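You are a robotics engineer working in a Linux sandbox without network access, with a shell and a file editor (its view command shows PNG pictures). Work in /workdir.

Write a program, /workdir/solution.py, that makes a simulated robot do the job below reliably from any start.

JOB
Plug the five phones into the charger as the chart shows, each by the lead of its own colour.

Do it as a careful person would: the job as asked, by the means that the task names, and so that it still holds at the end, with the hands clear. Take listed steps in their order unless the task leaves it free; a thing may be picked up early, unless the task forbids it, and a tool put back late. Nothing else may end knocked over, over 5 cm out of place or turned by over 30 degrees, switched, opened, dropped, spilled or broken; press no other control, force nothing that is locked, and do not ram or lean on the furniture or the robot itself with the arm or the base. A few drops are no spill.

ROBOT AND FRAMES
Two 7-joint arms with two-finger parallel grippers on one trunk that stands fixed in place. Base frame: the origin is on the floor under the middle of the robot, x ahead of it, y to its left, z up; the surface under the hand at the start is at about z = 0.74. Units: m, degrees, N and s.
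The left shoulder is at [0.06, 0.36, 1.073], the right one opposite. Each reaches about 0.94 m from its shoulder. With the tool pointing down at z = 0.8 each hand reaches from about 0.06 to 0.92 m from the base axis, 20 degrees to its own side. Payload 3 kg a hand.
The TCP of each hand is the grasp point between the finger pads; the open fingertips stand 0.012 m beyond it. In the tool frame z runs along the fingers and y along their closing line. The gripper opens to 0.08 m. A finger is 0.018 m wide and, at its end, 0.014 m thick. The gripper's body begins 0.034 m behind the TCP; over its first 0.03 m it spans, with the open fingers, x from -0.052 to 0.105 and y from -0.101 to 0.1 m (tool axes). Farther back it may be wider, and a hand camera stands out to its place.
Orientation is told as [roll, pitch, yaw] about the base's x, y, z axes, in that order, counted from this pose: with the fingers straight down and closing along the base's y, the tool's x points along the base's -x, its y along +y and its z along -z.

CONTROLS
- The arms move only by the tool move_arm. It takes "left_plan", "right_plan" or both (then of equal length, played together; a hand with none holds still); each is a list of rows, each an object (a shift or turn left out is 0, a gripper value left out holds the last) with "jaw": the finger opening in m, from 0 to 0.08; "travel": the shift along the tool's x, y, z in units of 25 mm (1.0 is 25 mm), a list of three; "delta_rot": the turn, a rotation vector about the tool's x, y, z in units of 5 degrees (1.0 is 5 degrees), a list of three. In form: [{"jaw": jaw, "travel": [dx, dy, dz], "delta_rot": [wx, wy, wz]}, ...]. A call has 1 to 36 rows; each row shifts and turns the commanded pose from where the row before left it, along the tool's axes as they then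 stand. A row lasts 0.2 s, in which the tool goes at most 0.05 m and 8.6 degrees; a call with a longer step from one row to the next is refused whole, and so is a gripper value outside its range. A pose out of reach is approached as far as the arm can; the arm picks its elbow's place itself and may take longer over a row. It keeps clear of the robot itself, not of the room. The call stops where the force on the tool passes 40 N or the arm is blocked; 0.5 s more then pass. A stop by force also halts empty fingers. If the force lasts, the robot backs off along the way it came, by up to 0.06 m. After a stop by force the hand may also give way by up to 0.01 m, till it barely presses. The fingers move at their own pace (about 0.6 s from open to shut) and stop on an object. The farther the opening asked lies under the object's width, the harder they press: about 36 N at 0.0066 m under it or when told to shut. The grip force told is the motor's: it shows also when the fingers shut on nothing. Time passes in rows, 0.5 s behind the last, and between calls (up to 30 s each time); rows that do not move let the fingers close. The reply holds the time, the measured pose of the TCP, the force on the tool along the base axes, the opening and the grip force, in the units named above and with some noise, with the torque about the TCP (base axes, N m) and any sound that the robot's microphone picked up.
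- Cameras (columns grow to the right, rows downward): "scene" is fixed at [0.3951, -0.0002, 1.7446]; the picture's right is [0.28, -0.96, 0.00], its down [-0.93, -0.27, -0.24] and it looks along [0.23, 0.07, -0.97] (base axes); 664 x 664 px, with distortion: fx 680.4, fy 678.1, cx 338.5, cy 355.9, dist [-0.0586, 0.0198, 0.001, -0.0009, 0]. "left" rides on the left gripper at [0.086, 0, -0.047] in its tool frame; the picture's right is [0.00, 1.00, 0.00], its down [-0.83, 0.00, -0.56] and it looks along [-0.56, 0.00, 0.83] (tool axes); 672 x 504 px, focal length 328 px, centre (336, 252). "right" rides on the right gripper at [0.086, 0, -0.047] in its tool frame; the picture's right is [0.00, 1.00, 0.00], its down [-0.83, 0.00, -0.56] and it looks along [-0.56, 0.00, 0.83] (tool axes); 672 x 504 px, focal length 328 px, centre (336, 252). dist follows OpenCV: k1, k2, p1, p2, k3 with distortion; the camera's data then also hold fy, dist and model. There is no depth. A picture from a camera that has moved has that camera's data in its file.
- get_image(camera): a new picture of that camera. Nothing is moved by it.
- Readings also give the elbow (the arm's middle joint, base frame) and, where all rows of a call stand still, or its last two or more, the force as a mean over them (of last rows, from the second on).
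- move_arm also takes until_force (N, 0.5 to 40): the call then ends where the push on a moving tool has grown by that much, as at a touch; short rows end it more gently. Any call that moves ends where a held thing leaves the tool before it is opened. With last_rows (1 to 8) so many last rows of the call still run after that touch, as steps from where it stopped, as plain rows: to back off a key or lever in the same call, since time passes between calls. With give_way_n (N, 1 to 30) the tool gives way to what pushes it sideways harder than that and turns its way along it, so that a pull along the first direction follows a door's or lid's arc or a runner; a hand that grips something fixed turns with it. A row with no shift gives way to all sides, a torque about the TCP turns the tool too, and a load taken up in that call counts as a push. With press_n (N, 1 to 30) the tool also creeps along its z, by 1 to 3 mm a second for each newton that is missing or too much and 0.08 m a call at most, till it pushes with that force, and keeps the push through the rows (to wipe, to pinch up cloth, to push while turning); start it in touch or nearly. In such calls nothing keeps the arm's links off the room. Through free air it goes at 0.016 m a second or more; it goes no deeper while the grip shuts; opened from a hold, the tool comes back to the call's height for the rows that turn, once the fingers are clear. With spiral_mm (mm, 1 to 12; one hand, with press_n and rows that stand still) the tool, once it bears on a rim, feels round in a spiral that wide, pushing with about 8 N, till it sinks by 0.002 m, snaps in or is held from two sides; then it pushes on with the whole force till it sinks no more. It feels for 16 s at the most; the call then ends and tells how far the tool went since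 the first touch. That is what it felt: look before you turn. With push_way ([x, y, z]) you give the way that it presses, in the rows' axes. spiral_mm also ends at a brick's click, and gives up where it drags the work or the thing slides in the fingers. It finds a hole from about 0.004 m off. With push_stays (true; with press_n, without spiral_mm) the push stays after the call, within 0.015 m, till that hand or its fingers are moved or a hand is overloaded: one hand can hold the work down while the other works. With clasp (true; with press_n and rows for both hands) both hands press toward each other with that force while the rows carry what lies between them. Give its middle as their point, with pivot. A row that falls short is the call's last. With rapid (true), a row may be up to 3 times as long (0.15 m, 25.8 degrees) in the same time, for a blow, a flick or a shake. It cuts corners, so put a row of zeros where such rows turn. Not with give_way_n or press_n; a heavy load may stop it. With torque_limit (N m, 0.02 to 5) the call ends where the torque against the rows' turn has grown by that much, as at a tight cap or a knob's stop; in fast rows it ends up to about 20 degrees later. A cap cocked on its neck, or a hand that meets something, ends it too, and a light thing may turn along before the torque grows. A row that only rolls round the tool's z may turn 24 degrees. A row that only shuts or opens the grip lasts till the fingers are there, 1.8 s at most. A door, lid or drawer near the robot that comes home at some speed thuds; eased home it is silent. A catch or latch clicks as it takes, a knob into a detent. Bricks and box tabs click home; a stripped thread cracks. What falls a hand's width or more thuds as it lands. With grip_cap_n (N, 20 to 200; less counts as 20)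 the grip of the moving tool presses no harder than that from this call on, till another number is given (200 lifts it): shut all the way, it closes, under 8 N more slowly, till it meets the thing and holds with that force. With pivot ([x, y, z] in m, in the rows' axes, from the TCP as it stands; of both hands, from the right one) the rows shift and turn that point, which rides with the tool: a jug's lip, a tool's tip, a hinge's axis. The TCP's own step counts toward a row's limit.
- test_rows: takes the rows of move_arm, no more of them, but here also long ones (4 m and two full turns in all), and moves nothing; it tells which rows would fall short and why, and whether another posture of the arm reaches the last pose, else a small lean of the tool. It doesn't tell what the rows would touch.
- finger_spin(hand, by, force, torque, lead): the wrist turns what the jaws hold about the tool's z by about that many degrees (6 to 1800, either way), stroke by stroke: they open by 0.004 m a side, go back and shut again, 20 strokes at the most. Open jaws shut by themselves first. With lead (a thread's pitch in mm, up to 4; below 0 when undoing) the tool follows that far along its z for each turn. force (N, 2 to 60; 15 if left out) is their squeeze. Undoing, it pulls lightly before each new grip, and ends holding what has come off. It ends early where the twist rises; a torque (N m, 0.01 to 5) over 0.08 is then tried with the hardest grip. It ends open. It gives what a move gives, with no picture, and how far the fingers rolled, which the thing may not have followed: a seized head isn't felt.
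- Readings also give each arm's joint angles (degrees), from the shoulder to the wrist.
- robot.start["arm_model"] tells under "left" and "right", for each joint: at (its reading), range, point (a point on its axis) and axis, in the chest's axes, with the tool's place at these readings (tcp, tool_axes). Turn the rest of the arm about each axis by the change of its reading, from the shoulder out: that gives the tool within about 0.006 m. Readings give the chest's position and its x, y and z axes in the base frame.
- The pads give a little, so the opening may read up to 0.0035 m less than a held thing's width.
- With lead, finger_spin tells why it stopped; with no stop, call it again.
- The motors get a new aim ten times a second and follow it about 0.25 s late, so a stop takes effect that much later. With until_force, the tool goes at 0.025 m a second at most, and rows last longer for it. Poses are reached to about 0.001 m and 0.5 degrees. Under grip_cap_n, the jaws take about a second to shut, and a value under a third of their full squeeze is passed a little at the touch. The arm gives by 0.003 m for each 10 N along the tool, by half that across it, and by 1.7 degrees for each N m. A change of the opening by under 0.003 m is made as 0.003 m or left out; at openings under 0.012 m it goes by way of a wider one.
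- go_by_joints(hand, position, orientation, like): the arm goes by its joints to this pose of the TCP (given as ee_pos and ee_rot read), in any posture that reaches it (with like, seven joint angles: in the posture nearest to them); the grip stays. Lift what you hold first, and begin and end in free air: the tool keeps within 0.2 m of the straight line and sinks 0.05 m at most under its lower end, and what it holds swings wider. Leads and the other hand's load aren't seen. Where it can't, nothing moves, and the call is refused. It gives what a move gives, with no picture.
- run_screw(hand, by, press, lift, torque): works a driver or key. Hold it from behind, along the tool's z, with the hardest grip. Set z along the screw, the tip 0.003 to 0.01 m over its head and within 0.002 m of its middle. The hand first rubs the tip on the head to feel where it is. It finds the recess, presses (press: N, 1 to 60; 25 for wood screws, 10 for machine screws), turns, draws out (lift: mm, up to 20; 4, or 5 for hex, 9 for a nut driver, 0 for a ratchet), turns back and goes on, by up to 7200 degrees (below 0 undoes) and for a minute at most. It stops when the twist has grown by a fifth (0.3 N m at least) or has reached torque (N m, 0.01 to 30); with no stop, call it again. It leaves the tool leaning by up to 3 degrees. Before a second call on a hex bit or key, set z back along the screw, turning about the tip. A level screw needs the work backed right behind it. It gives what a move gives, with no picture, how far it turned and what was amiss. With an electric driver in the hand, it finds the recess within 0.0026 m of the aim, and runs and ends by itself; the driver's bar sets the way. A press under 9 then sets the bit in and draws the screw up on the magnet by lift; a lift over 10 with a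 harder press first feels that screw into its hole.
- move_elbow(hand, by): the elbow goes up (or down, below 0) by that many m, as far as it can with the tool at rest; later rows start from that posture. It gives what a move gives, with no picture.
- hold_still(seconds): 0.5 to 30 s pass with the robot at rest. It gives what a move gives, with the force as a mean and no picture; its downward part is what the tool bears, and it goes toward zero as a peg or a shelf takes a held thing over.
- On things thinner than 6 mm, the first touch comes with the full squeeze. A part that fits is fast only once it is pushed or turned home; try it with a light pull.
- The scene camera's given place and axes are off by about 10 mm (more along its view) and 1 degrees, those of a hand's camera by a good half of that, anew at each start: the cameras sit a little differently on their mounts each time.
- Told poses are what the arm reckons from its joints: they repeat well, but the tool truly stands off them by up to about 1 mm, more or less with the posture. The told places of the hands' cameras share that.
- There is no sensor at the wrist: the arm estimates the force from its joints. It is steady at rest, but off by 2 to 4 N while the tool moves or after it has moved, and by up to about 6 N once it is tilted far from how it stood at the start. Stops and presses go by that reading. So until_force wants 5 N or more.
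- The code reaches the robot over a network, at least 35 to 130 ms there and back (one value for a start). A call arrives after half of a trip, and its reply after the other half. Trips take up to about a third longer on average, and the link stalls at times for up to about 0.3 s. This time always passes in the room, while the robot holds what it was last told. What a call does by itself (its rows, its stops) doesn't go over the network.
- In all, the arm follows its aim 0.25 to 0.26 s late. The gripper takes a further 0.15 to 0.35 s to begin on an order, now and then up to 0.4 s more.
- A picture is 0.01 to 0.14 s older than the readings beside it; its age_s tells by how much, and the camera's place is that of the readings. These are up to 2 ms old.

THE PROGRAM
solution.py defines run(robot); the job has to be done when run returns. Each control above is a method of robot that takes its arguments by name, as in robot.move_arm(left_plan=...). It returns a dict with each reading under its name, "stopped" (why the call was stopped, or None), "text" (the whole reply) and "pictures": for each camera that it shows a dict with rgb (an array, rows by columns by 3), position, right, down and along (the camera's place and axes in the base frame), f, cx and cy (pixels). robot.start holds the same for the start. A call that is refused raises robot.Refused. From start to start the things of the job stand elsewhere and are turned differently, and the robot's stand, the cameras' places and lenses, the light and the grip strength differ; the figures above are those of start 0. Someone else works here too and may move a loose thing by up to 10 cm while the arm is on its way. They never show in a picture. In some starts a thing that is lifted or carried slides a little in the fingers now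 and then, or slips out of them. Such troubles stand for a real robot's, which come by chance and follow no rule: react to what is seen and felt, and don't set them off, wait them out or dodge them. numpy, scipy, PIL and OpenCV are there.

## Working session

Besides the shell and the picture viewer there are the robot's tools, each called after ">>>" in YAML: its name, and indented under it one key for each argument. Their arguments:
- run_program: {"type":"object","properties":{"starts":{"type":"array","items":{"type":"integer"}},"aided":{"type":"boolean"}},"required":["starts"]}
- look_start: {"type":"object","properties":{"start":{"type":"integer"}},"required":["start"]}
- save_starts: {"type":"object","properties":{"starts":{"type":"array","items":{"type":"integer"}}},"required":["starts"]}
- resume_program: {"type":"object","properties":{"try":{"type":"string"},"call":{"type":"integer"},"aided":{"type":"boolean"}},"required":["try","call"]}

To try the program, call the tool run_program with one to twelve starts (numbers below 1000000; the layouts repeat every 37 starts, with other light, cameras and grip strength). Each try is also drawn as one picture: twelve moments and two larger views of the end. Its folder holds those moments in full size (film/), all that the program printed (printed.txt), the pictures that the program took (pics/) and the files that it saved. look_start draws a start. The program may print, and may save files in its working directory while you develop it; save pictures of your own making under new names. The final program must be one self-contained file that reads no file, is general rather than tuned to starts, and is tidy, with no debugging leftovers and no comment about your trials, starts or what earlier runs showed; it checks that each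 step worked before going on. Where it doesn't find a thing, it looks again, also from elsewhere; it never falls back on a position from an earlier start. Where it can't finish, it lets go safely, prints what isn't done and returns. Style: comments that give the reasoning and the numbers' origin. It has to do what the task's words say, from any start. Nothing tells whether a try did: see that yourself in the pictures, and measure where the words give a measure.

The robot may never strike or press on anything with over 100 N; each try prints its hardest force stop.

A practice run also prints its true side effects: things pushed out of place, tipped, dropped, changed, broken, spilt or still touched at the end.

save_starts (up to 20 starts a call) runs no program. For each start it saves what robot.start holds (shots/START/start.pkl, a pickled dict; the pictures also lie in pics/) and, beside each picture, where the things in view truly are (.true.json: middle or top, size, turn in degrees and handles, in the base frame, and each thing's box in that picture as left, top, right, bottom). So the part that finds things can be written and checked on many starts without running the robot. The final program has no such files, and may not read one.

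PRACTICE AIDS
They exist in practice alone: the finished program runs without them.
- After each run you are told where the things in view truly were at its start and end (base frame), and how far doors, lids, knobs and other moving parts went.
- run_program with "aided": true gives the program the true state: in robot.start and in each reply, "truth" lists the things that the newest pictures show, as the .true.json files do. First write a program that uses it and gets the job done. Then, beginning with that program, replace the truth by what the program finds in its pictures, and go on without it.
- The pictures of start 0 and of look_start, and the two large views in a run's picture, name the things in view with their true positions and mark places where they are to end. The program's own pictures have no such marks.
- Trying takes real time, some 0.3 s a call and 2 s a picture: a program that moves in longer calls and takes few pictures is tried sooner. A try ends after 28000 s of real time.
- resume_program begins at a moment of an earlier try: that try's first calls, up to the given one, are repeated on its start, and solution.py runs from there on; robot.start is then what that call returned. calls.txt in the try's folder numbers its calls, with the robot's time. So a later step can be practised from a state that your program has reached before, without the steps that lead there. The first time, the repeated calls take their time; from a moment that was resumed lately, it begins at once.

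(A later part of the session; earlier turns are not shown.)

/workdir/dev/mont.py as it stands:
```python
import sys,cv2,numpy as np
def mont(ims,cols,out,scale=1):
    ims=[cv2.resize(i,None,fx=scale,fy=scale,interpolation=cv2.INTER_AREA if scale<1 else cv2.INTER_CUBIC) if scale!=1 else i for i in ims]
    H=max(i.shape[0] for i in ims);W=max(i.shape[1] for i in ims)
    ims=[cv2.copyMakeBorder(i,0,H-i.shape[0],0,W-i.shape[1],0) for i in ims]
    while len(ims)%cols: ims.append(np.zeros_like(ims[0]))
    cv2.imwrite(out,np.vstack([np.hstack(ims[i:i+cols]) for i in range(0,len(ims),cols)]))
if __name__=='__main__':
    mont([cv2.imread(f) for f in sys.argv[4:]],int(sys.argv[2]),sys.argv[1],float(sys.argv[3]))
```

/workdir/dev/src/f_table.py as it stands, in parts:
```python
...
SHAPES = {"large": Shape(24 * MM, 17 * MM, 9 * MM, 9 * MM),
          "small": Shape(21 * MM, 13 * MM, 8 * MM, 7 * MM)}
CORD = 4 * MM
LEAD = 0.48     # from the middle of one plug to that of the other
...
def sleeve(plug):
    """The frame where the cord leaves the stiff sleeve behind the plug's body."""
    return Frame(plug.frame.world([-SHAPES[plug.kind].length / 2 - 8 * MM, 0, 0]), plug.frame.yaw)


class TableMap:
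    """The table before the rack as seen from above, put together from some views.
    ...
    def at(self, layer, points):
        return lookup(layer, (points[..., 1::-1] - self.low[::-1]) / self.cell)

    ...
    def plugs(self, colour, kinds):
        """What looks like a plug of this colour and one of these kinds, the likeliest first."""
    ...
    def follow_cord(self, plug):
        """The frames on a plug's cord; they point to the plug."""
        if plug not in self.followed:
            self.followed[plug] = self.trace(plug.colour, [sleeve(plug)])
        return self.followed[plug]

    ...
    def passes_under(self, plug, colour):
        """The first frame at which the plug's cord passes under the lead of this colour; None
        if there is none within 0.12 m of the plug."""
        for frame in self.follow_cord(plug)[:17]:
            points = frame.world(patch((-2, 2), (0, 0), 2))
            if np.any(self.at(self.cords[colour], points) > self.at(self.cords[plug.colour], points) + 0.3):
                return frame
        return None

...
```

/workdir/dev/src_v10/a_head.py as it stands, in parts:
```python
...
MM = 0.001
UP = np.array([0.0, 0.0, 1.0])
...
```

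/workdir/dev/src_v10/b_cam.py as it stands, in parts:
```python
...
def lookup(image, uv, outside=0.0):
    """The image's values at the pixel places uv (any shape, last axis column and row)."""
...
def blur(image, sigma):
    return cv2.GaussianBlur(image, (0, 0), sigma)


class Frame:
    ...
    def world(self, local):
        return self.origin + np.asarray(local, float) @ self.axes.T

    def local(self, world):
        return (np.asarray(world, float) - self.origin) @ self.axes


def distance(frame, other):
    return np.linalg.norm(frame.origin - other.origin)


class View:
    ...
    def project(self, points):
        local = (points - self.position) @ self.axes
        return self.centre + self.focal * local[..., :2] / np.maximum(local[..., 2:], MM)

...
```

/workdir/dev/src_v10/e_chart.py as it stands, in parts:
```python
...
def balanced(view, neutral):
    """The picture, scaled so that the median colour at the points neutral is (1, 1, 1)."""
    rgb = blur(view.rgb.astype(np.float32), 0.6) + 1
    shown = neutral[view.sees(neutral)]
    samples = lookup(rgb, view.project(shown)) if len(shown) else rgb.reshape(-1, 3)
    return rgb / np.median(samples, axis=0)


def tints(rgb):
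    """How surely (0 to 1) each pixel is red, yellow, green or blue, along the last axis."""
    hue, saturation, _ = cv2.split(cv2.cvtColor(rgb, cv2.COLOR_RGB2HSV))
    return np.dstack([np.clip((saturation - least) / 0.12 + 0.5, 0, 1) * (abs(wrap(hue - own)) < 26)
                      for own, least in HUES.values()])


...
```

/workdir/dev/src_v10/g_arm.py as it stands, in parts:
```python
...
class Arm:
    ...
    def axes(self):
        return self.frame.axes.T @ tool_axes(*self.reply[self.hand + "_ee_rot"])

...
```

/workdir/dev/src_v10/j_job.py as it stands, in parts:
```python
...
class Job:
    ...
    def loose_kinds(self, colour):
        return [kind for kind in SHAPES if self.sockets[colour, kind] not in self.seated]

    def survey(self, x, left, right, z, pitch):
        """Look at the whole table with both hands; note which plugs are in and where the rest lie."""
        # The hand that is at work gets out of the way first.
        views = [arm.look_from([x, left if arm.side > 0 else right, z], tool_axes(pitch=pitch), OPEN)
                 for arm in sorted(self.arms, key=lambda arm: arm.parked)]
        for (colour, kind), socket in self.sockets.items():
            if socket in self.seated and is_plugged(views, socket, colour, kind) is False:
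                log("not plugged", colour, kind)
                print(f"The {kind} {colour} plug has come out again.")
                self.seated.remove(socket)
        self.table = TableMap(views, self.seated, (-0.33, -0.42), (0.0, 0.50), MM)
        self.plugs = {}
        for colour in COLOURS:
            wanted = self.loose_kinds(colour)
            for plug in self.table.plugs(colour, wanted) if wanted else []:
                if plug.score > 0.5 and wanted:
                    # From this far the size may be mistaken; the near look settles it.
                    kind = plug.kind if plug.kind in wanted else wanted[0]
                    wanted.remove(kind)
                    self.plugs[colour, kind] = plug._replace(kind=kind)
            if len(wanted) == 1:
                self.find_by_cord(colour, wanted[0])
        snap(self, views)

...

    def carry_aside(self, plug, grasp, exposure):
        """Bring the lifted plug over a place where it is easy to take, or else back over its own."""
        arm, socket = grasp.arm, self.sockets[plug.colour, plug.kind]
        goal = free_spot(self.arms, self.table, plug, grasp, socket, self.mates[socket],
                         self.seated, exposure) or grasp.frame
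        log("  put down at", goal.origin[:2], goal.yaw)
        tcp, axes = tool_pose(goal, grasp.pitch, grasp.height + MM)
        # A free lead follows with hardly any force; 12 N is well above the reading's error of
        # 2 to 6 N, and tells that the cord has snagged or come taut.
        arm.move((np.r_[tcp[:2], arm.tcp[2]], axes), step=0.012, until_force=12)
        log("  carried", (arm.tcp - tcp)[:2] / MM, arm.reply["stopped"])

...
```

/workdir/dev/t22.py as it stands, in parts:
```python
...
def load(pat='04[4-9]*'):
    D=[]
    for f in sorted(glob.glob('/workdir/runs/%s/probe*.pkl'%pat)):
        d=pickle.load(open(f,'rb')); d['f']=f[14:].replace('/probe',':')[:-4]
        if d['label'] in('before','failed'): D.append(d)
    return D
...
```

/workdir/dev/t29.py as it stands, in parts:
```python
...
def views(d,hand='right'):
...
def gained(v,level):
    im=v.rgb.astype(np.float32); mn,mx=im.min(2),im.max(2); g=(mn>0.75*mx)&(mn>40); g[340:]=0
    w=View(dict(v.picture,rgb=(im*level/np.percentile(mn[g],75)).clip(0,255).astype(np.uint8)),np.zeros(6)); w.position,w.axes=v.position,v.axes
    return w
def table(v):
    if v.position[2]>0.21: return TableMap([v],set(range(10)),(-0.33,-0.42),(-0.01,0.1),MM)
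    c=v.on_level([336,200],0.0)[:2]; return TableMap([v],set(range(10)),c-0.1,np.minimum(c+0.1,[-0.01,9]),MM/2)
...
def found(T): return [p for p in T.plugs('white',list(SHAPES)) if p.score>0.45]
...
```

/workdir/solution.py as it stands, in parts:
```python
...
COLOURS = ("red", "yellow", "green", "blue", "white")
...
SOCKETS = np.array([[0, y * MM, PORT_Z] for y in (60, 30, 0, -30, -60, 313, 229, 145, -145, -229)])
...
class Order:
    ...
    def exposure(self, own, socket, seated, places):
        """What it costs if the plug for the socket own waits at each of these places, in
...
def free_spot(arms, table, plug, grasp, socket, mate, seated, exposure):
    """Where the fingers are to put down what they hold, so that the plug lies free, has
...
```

View /workdir/v/a.png

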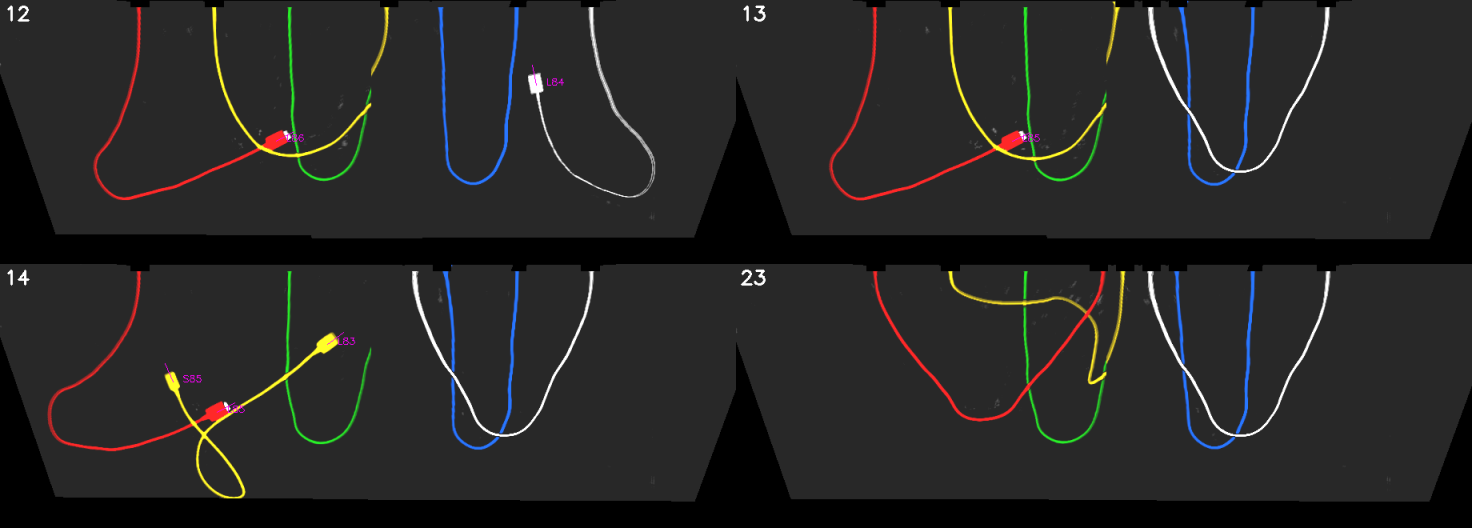

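```bash
cd /workdir; python3 dev/mont.py v/a.png 2 1.0 runs/066_start257/pics/634_left.png runs/066_start257/pics/636_right.png
```

```text
(no output)
```

View /workdir/v/a.png

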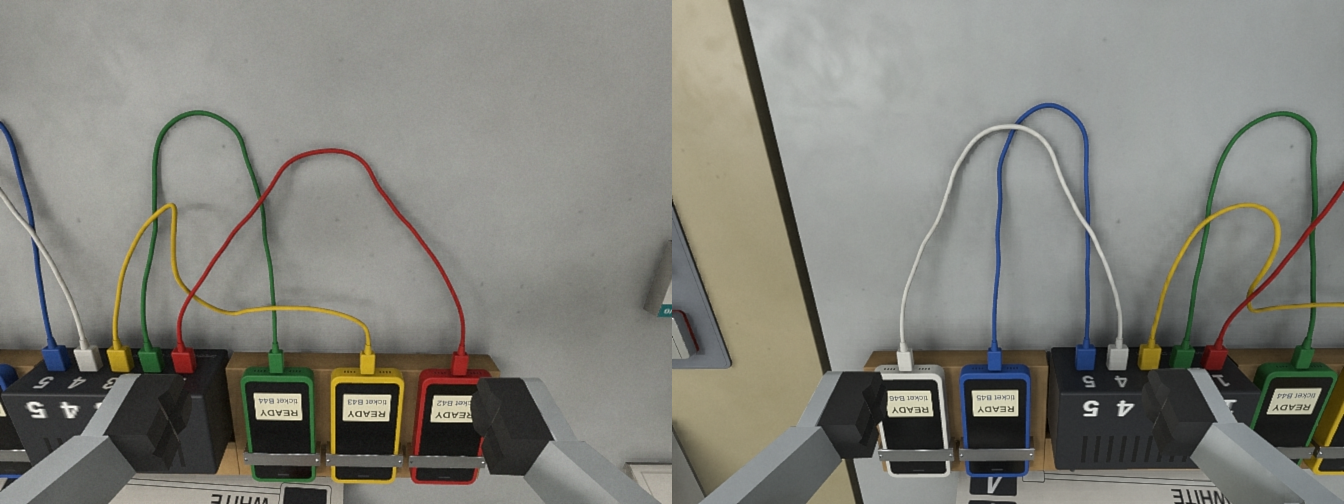

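```bash
cd /workdir/dev; cat lib.py | head -20; cat > t31.py <<'EOF'
from t29 import *
import multiprocessing as mp
import lib
def variant(par):
    rec,lo,w,t0,tw,head=par
    def layers(self, view, shown):
        rgb = balanced(view, self.ground[shown][::7])
        tint = tints(rgb)
        foot, cord, top = (view.project(self.ground + z * MM * UP) for z in (2.0, 3.5, 7.5))
        bodies = np.minimum(lookup(tint, foot), lookup(tint, top))
        if rec:
            rgb=np.where(view.rgb>=250,rgb.max(axis=2,keepdims=True),rgb)
        white=[]
        for uv in (top,cord):
            raw=lookup(view.rgb,uv)
            white.append(np.maximum(whiteness(self,lookup(rgb,uv),shown,raw),burnt(self,raw)))
        return np.dstack([bodies, white[0]]), np.dstack([lookup(tint, cord), white[1]])
    def whiteness(self, rgb, shown, raw):
        pale = rgb.min(axis=2)
        grey = shown & (pale > 0.82 * rgb.max(axis=2))
        bare = grey & (pale > 0.3)
        sigma = 9 * MM / self.cell
        for tolerance in (0.25, 0.1, 0.06):
            weight = bare.astype(np.float32)
            ratio = pale * (blur(weight, sigma) + 0.02) / (blur(weight * pale, sigma) + 0.02)
            bare = grey & (abs(ratio - 1) < tolerance)
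        if head:
            # saturated pixel: is at least that bright
            ratio=ratio+head*np.clip((raw.min(axis=2).astype(np.float32)-240)/10,0,1)
        return np.clip((ratio - 1.05) / 0.09, 0, 1) * grey
    def burnt(self,rgb):
        pale=rgb.min(axis=2).astype(np.float32)
        disc = cv2.getStructuringElement(cv2.MORPH_ELLIPSE, (round(22 * MM / self.cell) + 1,) * 2)
        around = cv2.morphologyEx(blur(pale, 0.7 * MM / self.cell), cv2.MORPH_OPEN, disc)
        return np.clip((pale - lo) / w, 0, 1) * np.clip((pale - around - t0) / tw, 0, 1)
    return layers
OFF=(0,300,8,6,6,0)
def build():
    V=[]
    for d in ('066_start251','066_start253','066_start255','066_start259','066_start261','061_start131','061_start158','059_start246','066_start256'):
        for n,v in list(views('/workdir/runs/'+d))[:8]:
            TableMap.layers=variant(OFF); T=table(v); P=[p for p in found(T) if p.score>0.75]
            if P: V.append((n,v,P,cv2.dilate(np.maximum(T.cords['white'],T.bodies['white']),np.ones((int(7*MM/T.cell),)*2))<0.2))
    return V[::2]
def ev(a):
    par,level=a; TableMap.layers=variant(par); S=[];E=[];Fp=0;A=[]
    for n,v,P,free in V:
        T=table(gained(v,level)); Q=found(T)
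        for p in P:
            q=next((q for q in Q if distance(q.frame,p.frame)<0.008),None)
            S.append(q.score if q and q.kind==p.kind else 0)
            if q and v.position[2]<0.21: E.append(distance(q.frame,p.frame)/MM)
        Fp+=sum(q.score>0.5 and all(distance(q.frame,p.frame)>0.012 for p in P) and q.frame.origin[1]>-0.3 for q in Q)
        A.append(((T.cords['white']>0.5)&free&(T.ground[...,1]>-0.29)&(T.seen>0)).sum()/T.seen.sum()*1e3)
    S=np.array(S); return '%s %d n%d ok>.75 %.2f >.5 %.2f err %.1f/%.1f FP %d area %.1f'%(par,level,len(S),np.mean(S>.75),np.mean(S>.5),np.median(E) if E else -1,max(E,default=-1),Fp,np.mean(A))
if __name__=='__main__':
    V=build(); print(len(V))
    with mp.Pool(2) as p:
        for r in p.imap(ev,[(par,l) for par in eval(sys.argv[1]) for l in eval(sys.argv[2])]): print(r,flush=True)
EOF
time python3 t31.py "[(1,240,8,6,6,0),(1,240,8,6,6,0.04)]" "(160,205,220,235,250)"
```

```text
import glob,pickle,sys,os
sys.path.insert(0,'/workdir/dev')
from mont import mont
for _f in sorted(glob.glob('/workdir/dev/src/*.py')): exec(compile(open(_f).read(),_f,'exec'))
np.set_printoptions(precision=4,suppress=True,linewidth=160)
def oldlog(d):
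    out={}
    for tag,h,r,l in pickle.load(open(d+'/log.pkl','rb')):
        p=dict(r['pictures'][h],tcp=np.array(l[h+'_ee_pos']),tool_axes=tool_axes(*l[h+'_ee_rot']),gap=l[h+'_finger_gap'],truth=r.get('truth'))
        out.setdefault(h,{}).setdefault(tag,[]).append(p)
    return out
def load10():
    out={}
    for d in sorted(glob.glob('/workdir/runs/010_*')):
        out[int(d.split('start')[1])]=pickle.load(open(d+'/log.pkl','rb'))
    return out
def local_view(p,o):
    F=Frame(o['rack'][0]-[0,0,PORT_Z],o['rack'][1])
    q=dict(p,position=F.local(p['position']),tcp=F.local(p['tcp']),tool_axes=F.axes.T@p['tool_axes'],**{k:p[k]@F.axes for k in('right','down','along')})
    v=View(q,o['mount']); v.frame=F; return v
29
(1, 240, 8, 6, 6, 0) 160 n42 ok>.75 1.00 >.5 1.00 err 0.0/0.2 FP 5 area 0.0
(1, 240, 8, 6, 6, 0) 205 n42 ok>.75 0.98 >.5 1.00 err 0.0/0.0 FP 5 area 0.0
(1, 240, 8, 6, 6, 0) 220 n42 ok>.75 0.95 >.5 1.00 err 0.0/0.1 FP 9 area 1.4
(1, 240, 8, 6, 6, 0) 235 n42 ok>.75 0.90 >.5 0.93 err 0.2/0.3 FP 31 area 7.8
(1, 240, 8, 6, 6, 0) 250 n42 ok>.75 0.69 >.5 0.88 err 0.1/0.4 FP 56 area 14.9
(1, 240, 8, 6, 6, 0.04) 160 n42 ok>.75 1.00 >.5 1.00 err 0.0/0.2 FP 5 area 0.0
(1, 240, 8, 6, 6, 0.04) 205 n42 ok>.75 0.98 >.5 1.00 err 0.0/0.0 FP 5 area 0.0
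(1, 240, 8, 6, 6, 0.04) 220 n42 ok>.75 0.95 >.5 1.00 err 0.0/0.1 FP 9 area 1.4
(1, 240, 8, 6, 6, 0.04) 235 n42 ok>.75 0.93 >.5 0.93 err 0.1/0.2 FP 31 area 7.8
(1, 240, 8, 6, 6, 0.04) 250 n42 ok>.75 0.69 >.5 0.88 err 0.1/0.4 FP 57 area 15.0
real	1m24.655s
user	2m18.577s
sys	0m4.244s
```

```bash
cd /workdir; python3 - <<'EOF'
import re
p='dev/src/e_chart.py'; s=open(p).read()
s=s.replace("""    return rgb / np.median(samples, axis=0)
""","""    rgb /= np.median(samples, axis=0)
    # A channel at the sensor's limit would tint what is white, so it counts as the brightest one.
    return np.where(view.rgb >= 250, rgb.max(axis=2, keepdims=True), rgb)
""")
open(p,'w').write(s)
EOF
for d in runs/05[0-9]_* runs/06*; do [ -f $d/log.txt ] && python3 dev/lg.py -q $d 2>/dev/null | tr '|' '\n' | grep POP | sed "s|^|$d |" | cut -c1-230; done; ls runs | cut -c1-3 | uniq -c | tail -20; cat dev/z_dev.py
```

```text
runs/054_start166  #35 yL -102,35,2 L WAIT nearl0.72 [probe table tilt 109 yaw -75.0 rel [-31.3   -3.49 -89.2 ] ft 19 z 24.6 F [0. 1. 2.]] MOVE p-10 high c2.0 [levelled [ 2.4  -0.01 -4.56] 0.0163] ->-130,-20,-16 [POP] [carried [-0
runs/054_start97  #11 bL -110,97,52 R WAIT [probe table tilt 89 yaw -38.0 rel [ -24.86  -23.13 -110.6 ] ft 9 z 4.1 F [ 1. -3.  1.]] MOVE p-10 ->-153,-20,7 [carried [2.72 1.75] None] [POP] [not plugged yellow large] 
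runs/059_start241  #10 wL -66,-154,18 R WAIT cord nearl0.68 MOVE p-10 high c0.6 ->-178,-24,25 [POP] [carried [-0.53   0.147] None] [not plugged blue small] 
runs/059_start245  #31 bL -129,109,90 R [spread 0.0217] MOVEcord@-176,61 p0 c0.9 gap2.8 ->-174,1,82 [carried [-0.248  0.533] None] [POP] [not plugged green large] 
runs/059_start245  #32 gL -188,-44,-59 R [POP] [spread 0.0217] D p-10 high OK12 [not plugged yellow large] 
runs/066_start257  #13 rL -177,155,-63 L cord MOVE p-10 high c0.2 ->-183,241,-25 [carried [ 3.45 -1.43] None] [POP] [POP] [not plugged yellow large] [not plugged yellow small] 
      1 047
      1 048
      1 049
      1 050
      1 051
      1 052
      1 053
      8 054
     10 055
      9 056
      1 057
      1 058
     10 059
      1 060
      8 061
      1 062
      1 063
      1 064
      1 065
     12 066

import pickle
LOG=[]; SNAPS=[]
def log(*a):
    LOG.append(' '.join(str(np.round(x,3 if np.ndim(x) and np.abs(x).max()<0.6 else 4 if abs(np.max(x))<0.1 else 2)) if isinstance(x,(float,np.ndarray,np.floating)) else str(x)[:90] for x in a))
    open('log.txt','a').write(LOG[-1]+'\n')
def snap(job,views):
    M=job.table; pal=np.array([[0,0,255],[0,220,255],[0,200,0],[255,80,0],[255,255,255]])
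    im=np.clip(sum((M.cords[c]+M.bodies[c])[...,None]*pal[i]*0.5 for i,c in enumerate(COLOURS))+M.seen[...,None]*40,0,255).astype(np.uint8)[::-1,::-1].copy()
    px=lambda p:(int(im.shape[1]-(p[1]-M.low[1])/MM),int(im.shape[0]-(p[0]-M.low[0])/MM))
    for (c,k),p in job.plugs.items():
        cv2.line(im,px(p.frame.origin),px(p.frame.world([0.025,0,0])),(255,0,255),1); cv2.putText(im,k[0].upper()+str(int(p.score*100)),px(p.frame.origin+[0,-0.012,0]),0,0.4,(255,0,255),1)
    cv2.putText(im,str(len(SNAPS)),(5,25),0,0.8,(255,255,255),2)
    cv2.imwrite('map%02d.png'%len(SNAPS),im); log('== survey',len(SNAPS),sorted(job.seated),'t',int(job.arms[0].reply['clock']))
    SNAPS.append((sorted(job.seated),{job.sockets[k]:(p.frame.origin,p.frame.yaw,p.score) for k,p in job.plugs.items()})); pickle.dump(SNAPS,open('places.pkl','wb'))
    pickle.dump(dict(last=[(v.picture) for v in views],mounts={a.hand:a.mount for a in job.arms},frames={a.hand:(a.frame.origin,a.frame.yaw) for a in job.arms},sockets=job.sockets),open('state.pkl','wb'))
def finish(job):
    import resource
    if job: print('MB',resource.getrusage(0).ru_maxrss//1024,'moves',sum(job.tries.values()),{k:v for k,v in job.tries.items() if v!=1})
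_play=Arm.play
def play(self,rows,**o):
    r=_play(self,rows,**o)
    if r and 'until_force' not in o or r and '40' in r: log('  STOP',r[:200],self.tcp)
    if self.heard('pop'): log('  POP')
    return r
Arm.play=play
```

```bash
cd /workdir; python3 dev/mont.py v/a.png 2 0.8 runs/059_start241/map09.png runs/059_start241/map10.png runs/059_start241/map11.png runs/054_start97/map11.png; python3 dev/lg.py -q runs/059_start241; ls dev/*.py | tr '\n' ' '; cat dev/t25.py | head -30
```

```text
059_start241: rS | wS | bS | #3 rL -132,239,-30 L WAIT MOVE p-10 high c0.2 ->-128,270,-20 [carried [-0.014 -0.557] None] | yS | gL | #6 yL -96,144,-32 L WAIT MOVE p-10 ->-118,190,-19 [carried [0.118 0.258] None] | gS | #8 yL -95,169,-29 L [spread 0.0215] D p-10 high OK9 | #9 rL -121,263,-22 L [spread 0.022] D p-10 high OK9 | #10 wL -66,-154,18 R WAIT cord nearl0.68 MOVE p-10 high c0.6 ->-178,-24,25 [POP] [carried [-0.53   0.147] None] [not plugged blue small] | #11 bS -108,-98,-102 L D p-10 t10 c0.1 no-0 (6,0,1)no2 (0,0,2)no-0 (0,0,-2)no0 (0,1.5,0)OK6 | #12 bL -71,7,-10 L WAIT nearl0.76 MOVEcord@-151,11 p0 c0.8 gap2.3 ->-186,-18,9 [carried [-0.87 -0.37] None] | #13 wL -156,-113,13 R [spread 0.0212] D p-10 high c0.7 OK9 | #14 bL -106,2,27 R [spread 0.0215] D p-10 high no3 (6,0,1)no4 (0,0,2)no5 [VETO] ->-138,-14,25 [carried [-0.322 -0.486] None] | #15 bL -133,-11,31 R [spread 0.0215] D p-10 high [levelled [ 2.09  0.79 -0.55] 0.0159] OK7 | #16 9:1 8:1 4:6 3:5 2:6 1:6 0:5 7:0 6:-0 5:-1 | #17
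dev/base.py dev/crop.py dev/e1.py dev/e2.py dev/e3.py dev/e4.py dev/e5.py dev/e6.py dev/final_v8.py dev/geo.py dev/lg.py dev/lib.py dev/mont.py dev/near.py dev/ps.py dev/sp.py dev/t1.py dev/t10.py dev/t11.py dev/t12.py dev/t13.py dev/t14.py dev/t15.py dev/t16.py dev/t17.py dev/t18.py dev/t19.py dev/t2.py dev/t20.py dev/t21.py dev/t22.py dev/t23.py dev/t24.py dev/t25.py dev/t26.py dev/t27.py dev/t28.py dev/t29.py dev/t3.py dev/t30.py dev/t31.py dev/t4.py dev/t5.py dev/t6.py dev/t7.py dev/t8.py dev/t9.py dev/x1.py dev/x2.py dev/x20.py dev/x21.py dev/x22.py dev/x23.py dev/x24.py dev/x25.py dev/x26.py dev/x27.py dev/x3.py dev/x30.py dev/x31.py dev/x4.py dev/x5.py dev/xf.py dev/xh.py dev/z_dev.py dev/z_probe.py import glob,re,collections,numpy as np,os
Y=dict(red=(60,313),green=(30,145),yellow=(0,229),white=(-30,-229),blue=(-60,-145))
S=dict(red=(0,5),green=(1,7),yellow=(2,6),white=(3,9),blue=(4,8))
def nums(l): return [float(x) for x in re.findall(r'-?\d+\.?\d*(?:e-?\d+)?',l)]
seen=set(); R=[]
for d in sorted(glob.glob('../runs/'+__import__('sys').argv[1]+''),reverse=True):
    if not os.path.exists(d+'/log.txt'): continue
    L=open(d+'/log.txt').read().splitlines()
    if not L or not L[0].startswith('== survey 0 [] '): continue
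    moves=collections.defaultdict(list)
    for l in L:
        w=l.split()
        if l.startswith('== survey'): seated=eval(''.join(w[3:-2])); n=int(w[2])
        elif w[0] in Y:
            x,y=np.array(nums(l)[:2])*1e3; c=w[0]; cur=dict(n=n,x=x,y=y,trap=[],hook=[],gap=None,ok=False)
            if w[1]=='large':
                for q in Y:
                    if q!=c and set(S[q])<=set(seated):
                        a,b=sorted(Y[q]); ins=lambda v:a<v<b
                        u=(y-(a+b)/2)/((b-a)/2); inside=abs(u)<1 and x>-20-190*(1-u**4)
                        if inside!=ins(Y[c][0]):
                            (cur['trap'] if ins(Y[c][0])==ins(Y[c][1]) else cur['hook']).append(q[0])
                moves[c].append(cur)
        elif w[0]=='gap': cur['gap']=nums(l)[0]*1e3
        elif w[0]=='pushed' and 'True' in l: cur['ok']=True
    for c,M in moves.items():
        i=next((i for i,m in enumerate(M) if m['trap']),None); j=next((i for i,m in enumerate(M) if m['hook']),None)
        kind='trap' if i is not None else 'half' if j is not None else 'free'
        k=i if i is not None else j if j is not None else 0
        R.append((kind,d[8:],c,len(M)-k,M[k],any(m['gap'] and m['gap']>16.8 for m in M),M[-1]['ok']))
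```

View /workdir/v/a.png

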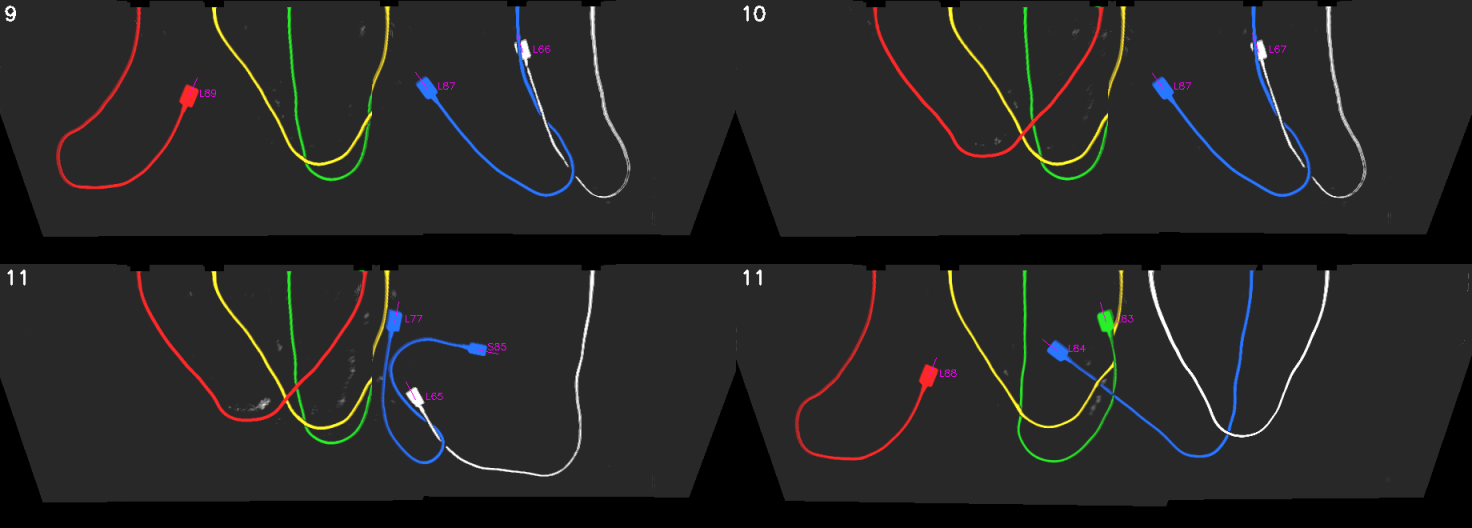

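```bash
cd /workdir/dev; cat > t32.py <<'EOF'
from t29 import *
d='/workdir/runs/066_start257'
st=pickle.load(open(d+'/state.pkl','rb')); PL=pickle.load(open(d+'/places.pkl','rb'))
V=sorted([(n,v) for h in ('left','right') for n,v in views(d,h) if v.position[2]>0.25 and v.axes[0,2]>0 or False],key=lambda e:e[0])
V=sorted([(n,v) for h in ('left','right') for n,v in views(d,h) if v.position[2]>0.23],key=lambda e:e[0])
print(len(V),len(PL))
for k in (12,13):
    vs=V[2*k:2*k+2]; print([n for n,v in vs])
    T=TableMap([v for n,v in vs],set(PL[k][0]),(-0.33,-0.42),(0,0.5),MM)
    p=T.plugs('red',['large'])[0]; print(p.frame.origin,p.frame.yaw,p.score)
    for c in ('yellow','green'):
        f=T.passes_under(p,c); print(c,f and p.frame.local(f.origin))
    xs=np.arange(-40,-10,2.0); P=p.frame.world(np.c_[xs,0*xs,0*xs]*MM); print(xs,T.at(T.cords['yellow'],P).round(1),T.at(T.cords['red'],P).round(1),sep='\n')
EOF
python3 t32.py
```

```text
48 24
['066_start257/pics/337', '066_start257/pics/34']
[-0.1762  0.1547  0.    ] -63.0 0.8632321
yellow None
green None
[-40. -38. -36. -34. -32. -30. -28. -26. -24. -22. -20. -18. -16. -14. -12.]
[0.  0.  0.  0.  0.  0.  0.  0.  0.1 1.  1.  1.  0.  0.  0. ]
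[1.  1.  1.  1.  1.  1.  1.  1.  1.  0.1 0.  0.2 1.  1.  1. ]
['066_start257/pics/36', '066_start257/pics/367']
[-0.1767  0.1548  0.    ] -63.75 0.8577465
yellow None
green None
[-40. -38. -36. -34. -32. -30. -28. -26. -24. -22. -20. -18. -16. -14. -12.]
[0.  0.  0.  0.  0.  0.  0.  0.  0.2 0.9 1.  1.  0.1 0.  0. ]
[1.  1.  1.  1.  1.  1.  1.  1.  1.  0.1 0.  0.1 1.  1.  1. ]
```

```bash
cd /workdir; python3 - <<'EOF'
p='dev/src/f_table.py'; s=open(p).read()
s=s.replace("for frame in self.follow_cord(plug)[:17]:","for frame in [sleeve(plug)] + self.follow_cord(plug)[:17]:")
open(p,'w').write(s)
p='dev/src/j_job.py'; s=open(p).read()
s=s.replace('''    def carry_aside(self, plug, grasp, exposure):
        """Bring the lifted plug over a place where it is easy to take, or else back over its own."""
        arm, socket = grasp.arm, self.sockets[plug.colour, plug.kind]
        goal = free_spot(self.arms, self.table, plug, grasp, socket, self.mates[socket],
                         self.seated, exposure) or grasp.frame
''','''    def overdraw(self, plug, grasp, places):
        """The cost of these places if a lead that is in at both ends lies over the plug's cord.
        Fingers on the plug take that lead along; drawing it 30 mm too far costs 1."""
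        cost = 0.0
        for colour in set(COLOURS) - {plug.colour} if grasp.width > CORD else ():
            if not self.loose_kinds(colour) and self.table.passes_under(plug, colour):
                ends = SOCKETS[[self.sockets[colour, kind] for kind in SHAPES]]
                length = np.linalg.norm(places[:, None] - ends, axis=2).sum(axis=1)
                cost += np.maximum(length - 0.85 * LEAD, 0) / 0.03
        return cost

    def carry_aside(self, plug, grasp, exposure):
        """Bring the lifted plug over a place where it is easy to take, or else back over its own."""
        arm, socket = grasp.arm, self.sockets[plug.colour, plug.kind]
        goal = free_spot(self.arms, self.table, plug, grasp, socket, self.mates[socket], self.seated,
                         lambda places: exposure(places) + self.overdraw(plug, grasp, places))
        goal = goal or grasp.frame
''')
s=s.replace("""        for colour in set(COLOURS) - {plug.colour} if grasp.width > CORD else ():
            if not self.loose_kinds(colour) and self.table.passes_under(plug, colour):""","""        for colour in COLOURS:
            if grasp.width > CORD and not self.loose_kinds(colour) and self.table.passes_under(plug, colour):""")
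open(p,'w').write(s)
EOF
cd dev; python3 t32.py | head -5; python3 t29.py | head -12; cd ..; dev/mk.sh dev/z_dev.py; awk 'length>108' solution.py | cut -c1-140 | grep -v log | head
```

```text
48 24
['066_start257/pics/337', '066_start257/pics/34']
[-0.1762  0.1547  0.    ] -63.0 0.8632321
yellow [-0.02 -0.    0.  ]
green None
066_start260/pics/059 0.3 [('s', [-148.0, -245.4], -26, 0.84), ('l', [-142.0, -189.0], -30, 0.84), ('s', [-245.9, -336.4], 43, 0.48), ('s', [-266.7, -341.3], 89, 0.48)]
066_start260/pics/087 0.3 [('l', [-142.2, -188.9], -30, 0.85), ('s', [-148.2, -245.5], -26, 0.85), ('s', [-266.5, -336.8], -179, 0.52), ('s', [-249.1, -338.8], 47, 0.5)]
066_start260/pics/091 0.19 [('l', [-142.1, -189.0], -30, 0.76), ('s', [-165.5, -180.0], 150, 0.59)]
066_start260/pics/109 0.3 [('s', [-148.2, -245.2], -26, 0.83), ('l', [-119.5, -200.9], -26, 0.81), ('s', [-304.6, -272.5], 70, 0.54)]
066_start260/pics/132 0.3 [('s', [-147.9, -245.5], -25, 0.86), ('l', [-119.2, -200.9], -26, 0.85)]
066_start260/pics/156 0.3 [('s', [-147.9, -245.7], -26, 0.88), ('l', [-119.0, -201.0], -26, 0.87)]
066_start260/pics/176 0.3 [('l', [-119.6, -201.2], -26, 0.79), ('s', [-147.9, -245.8], -26, 0.78), ('s', [-303.9, -280.9], -159, 0.57)]
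066_start260/pics/179 0.2 [('l', [-119.1, -200.6], -26, 0.94), ('s', [-147.9, -245.2], -25, 0.87)]
066_start260/pics/181 0.21 [('s', [-148.0, -245.2], -27, 0.94), ('l', [-119.4, -200.5], -27, 0.84), ('s', [-153.3, -166.7], -19, 0.53)]
066_start260/pics/183 0.3 [('l', [-118.8, -200.8], -26, 0.9), ('s', [-147.6, -245.2], -26, 0.87), ('s', [-113.4, -46.6], 7, 0.5), ('s', [-133.0, -49.2], -161, 0.45)]
066_start260/pics/204 0.3 [('l', [-119.0, -201.0], -26, 0.87), ('s', [-147.7, -245.6], -26, 0.87)]
066_start260/pics/226 0.3 [('s', [-148.1, -245.3], -26, 0.87), ('l', [-119.2, -200.9], -26, 0.85), ('s', [-266.8, -336.4], -177, 0.47)]
1685 solution.py
            if grasp.width > CORD and not self.loose_kinds(colour) and self.table.passes_under(plug, colour):
    LOG.append(' '.join(str(np.round(x,3 if np.ndim(x) and np.abs(x).max()<0.6 else 4 if abs(np.max(x))<0.1 else 2)) if isinstance(x,(float,
    im=np.clip(sum((M.cords[c]+M.bodies[c])[...,None]*pal[i]*0.5 for i,c in enumerate(COLOURS))+M.seen[...,None]*40,0,255).astype(np.uint8)[
        cv2.line(im,px(p.frame.origin),px(p.frame.world([0.025,0,0])),(255,0,255),1); cv2.putText(im,k[0].upper()+str(int(p.score*100)),px(p
    SNAPS.append((sorted(job.seated),{job.sockets[k]:(p.frame.origin,p.frame.yaw,p.score) for k,p in job.plugs.items()})); pickle.dump(SNAPS
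    pickle.dump(dict(last=[(v.picture) for v in views],mounts={a.hand:a.mount for a in job.arms},frames={a.hand:(a.frame.origin,a.frame.yaw)
    if job: print('MB',resource.getrusage(0).ru_maxrss//1024,'moves',sum(job.tries.values()),{k:v for k,v in job.tries.items() if v!=1})
```

```bash
cd /workdir; python3 - <<'EOF'
p='dev/src/j_job.py'; s=open(p).read()
s=s.replace("""        for colour in COLOURS:
            if grasp.width > CORD and not self.loose_kinds(colour) and self.table.passes_under(plug, colour):
""","""        for colour in (colour for colour in COLOURS if not self.loose_kinds(colour)):
            if grasp.width > CORD and self.table.passes_under(plug, colour):
""")
open(p,'w').write(s)
EOF
dev/mk.sh dev/z_dev.py; cp -r dev/src dev/src_v11
```

```text
1685 solution.py
```

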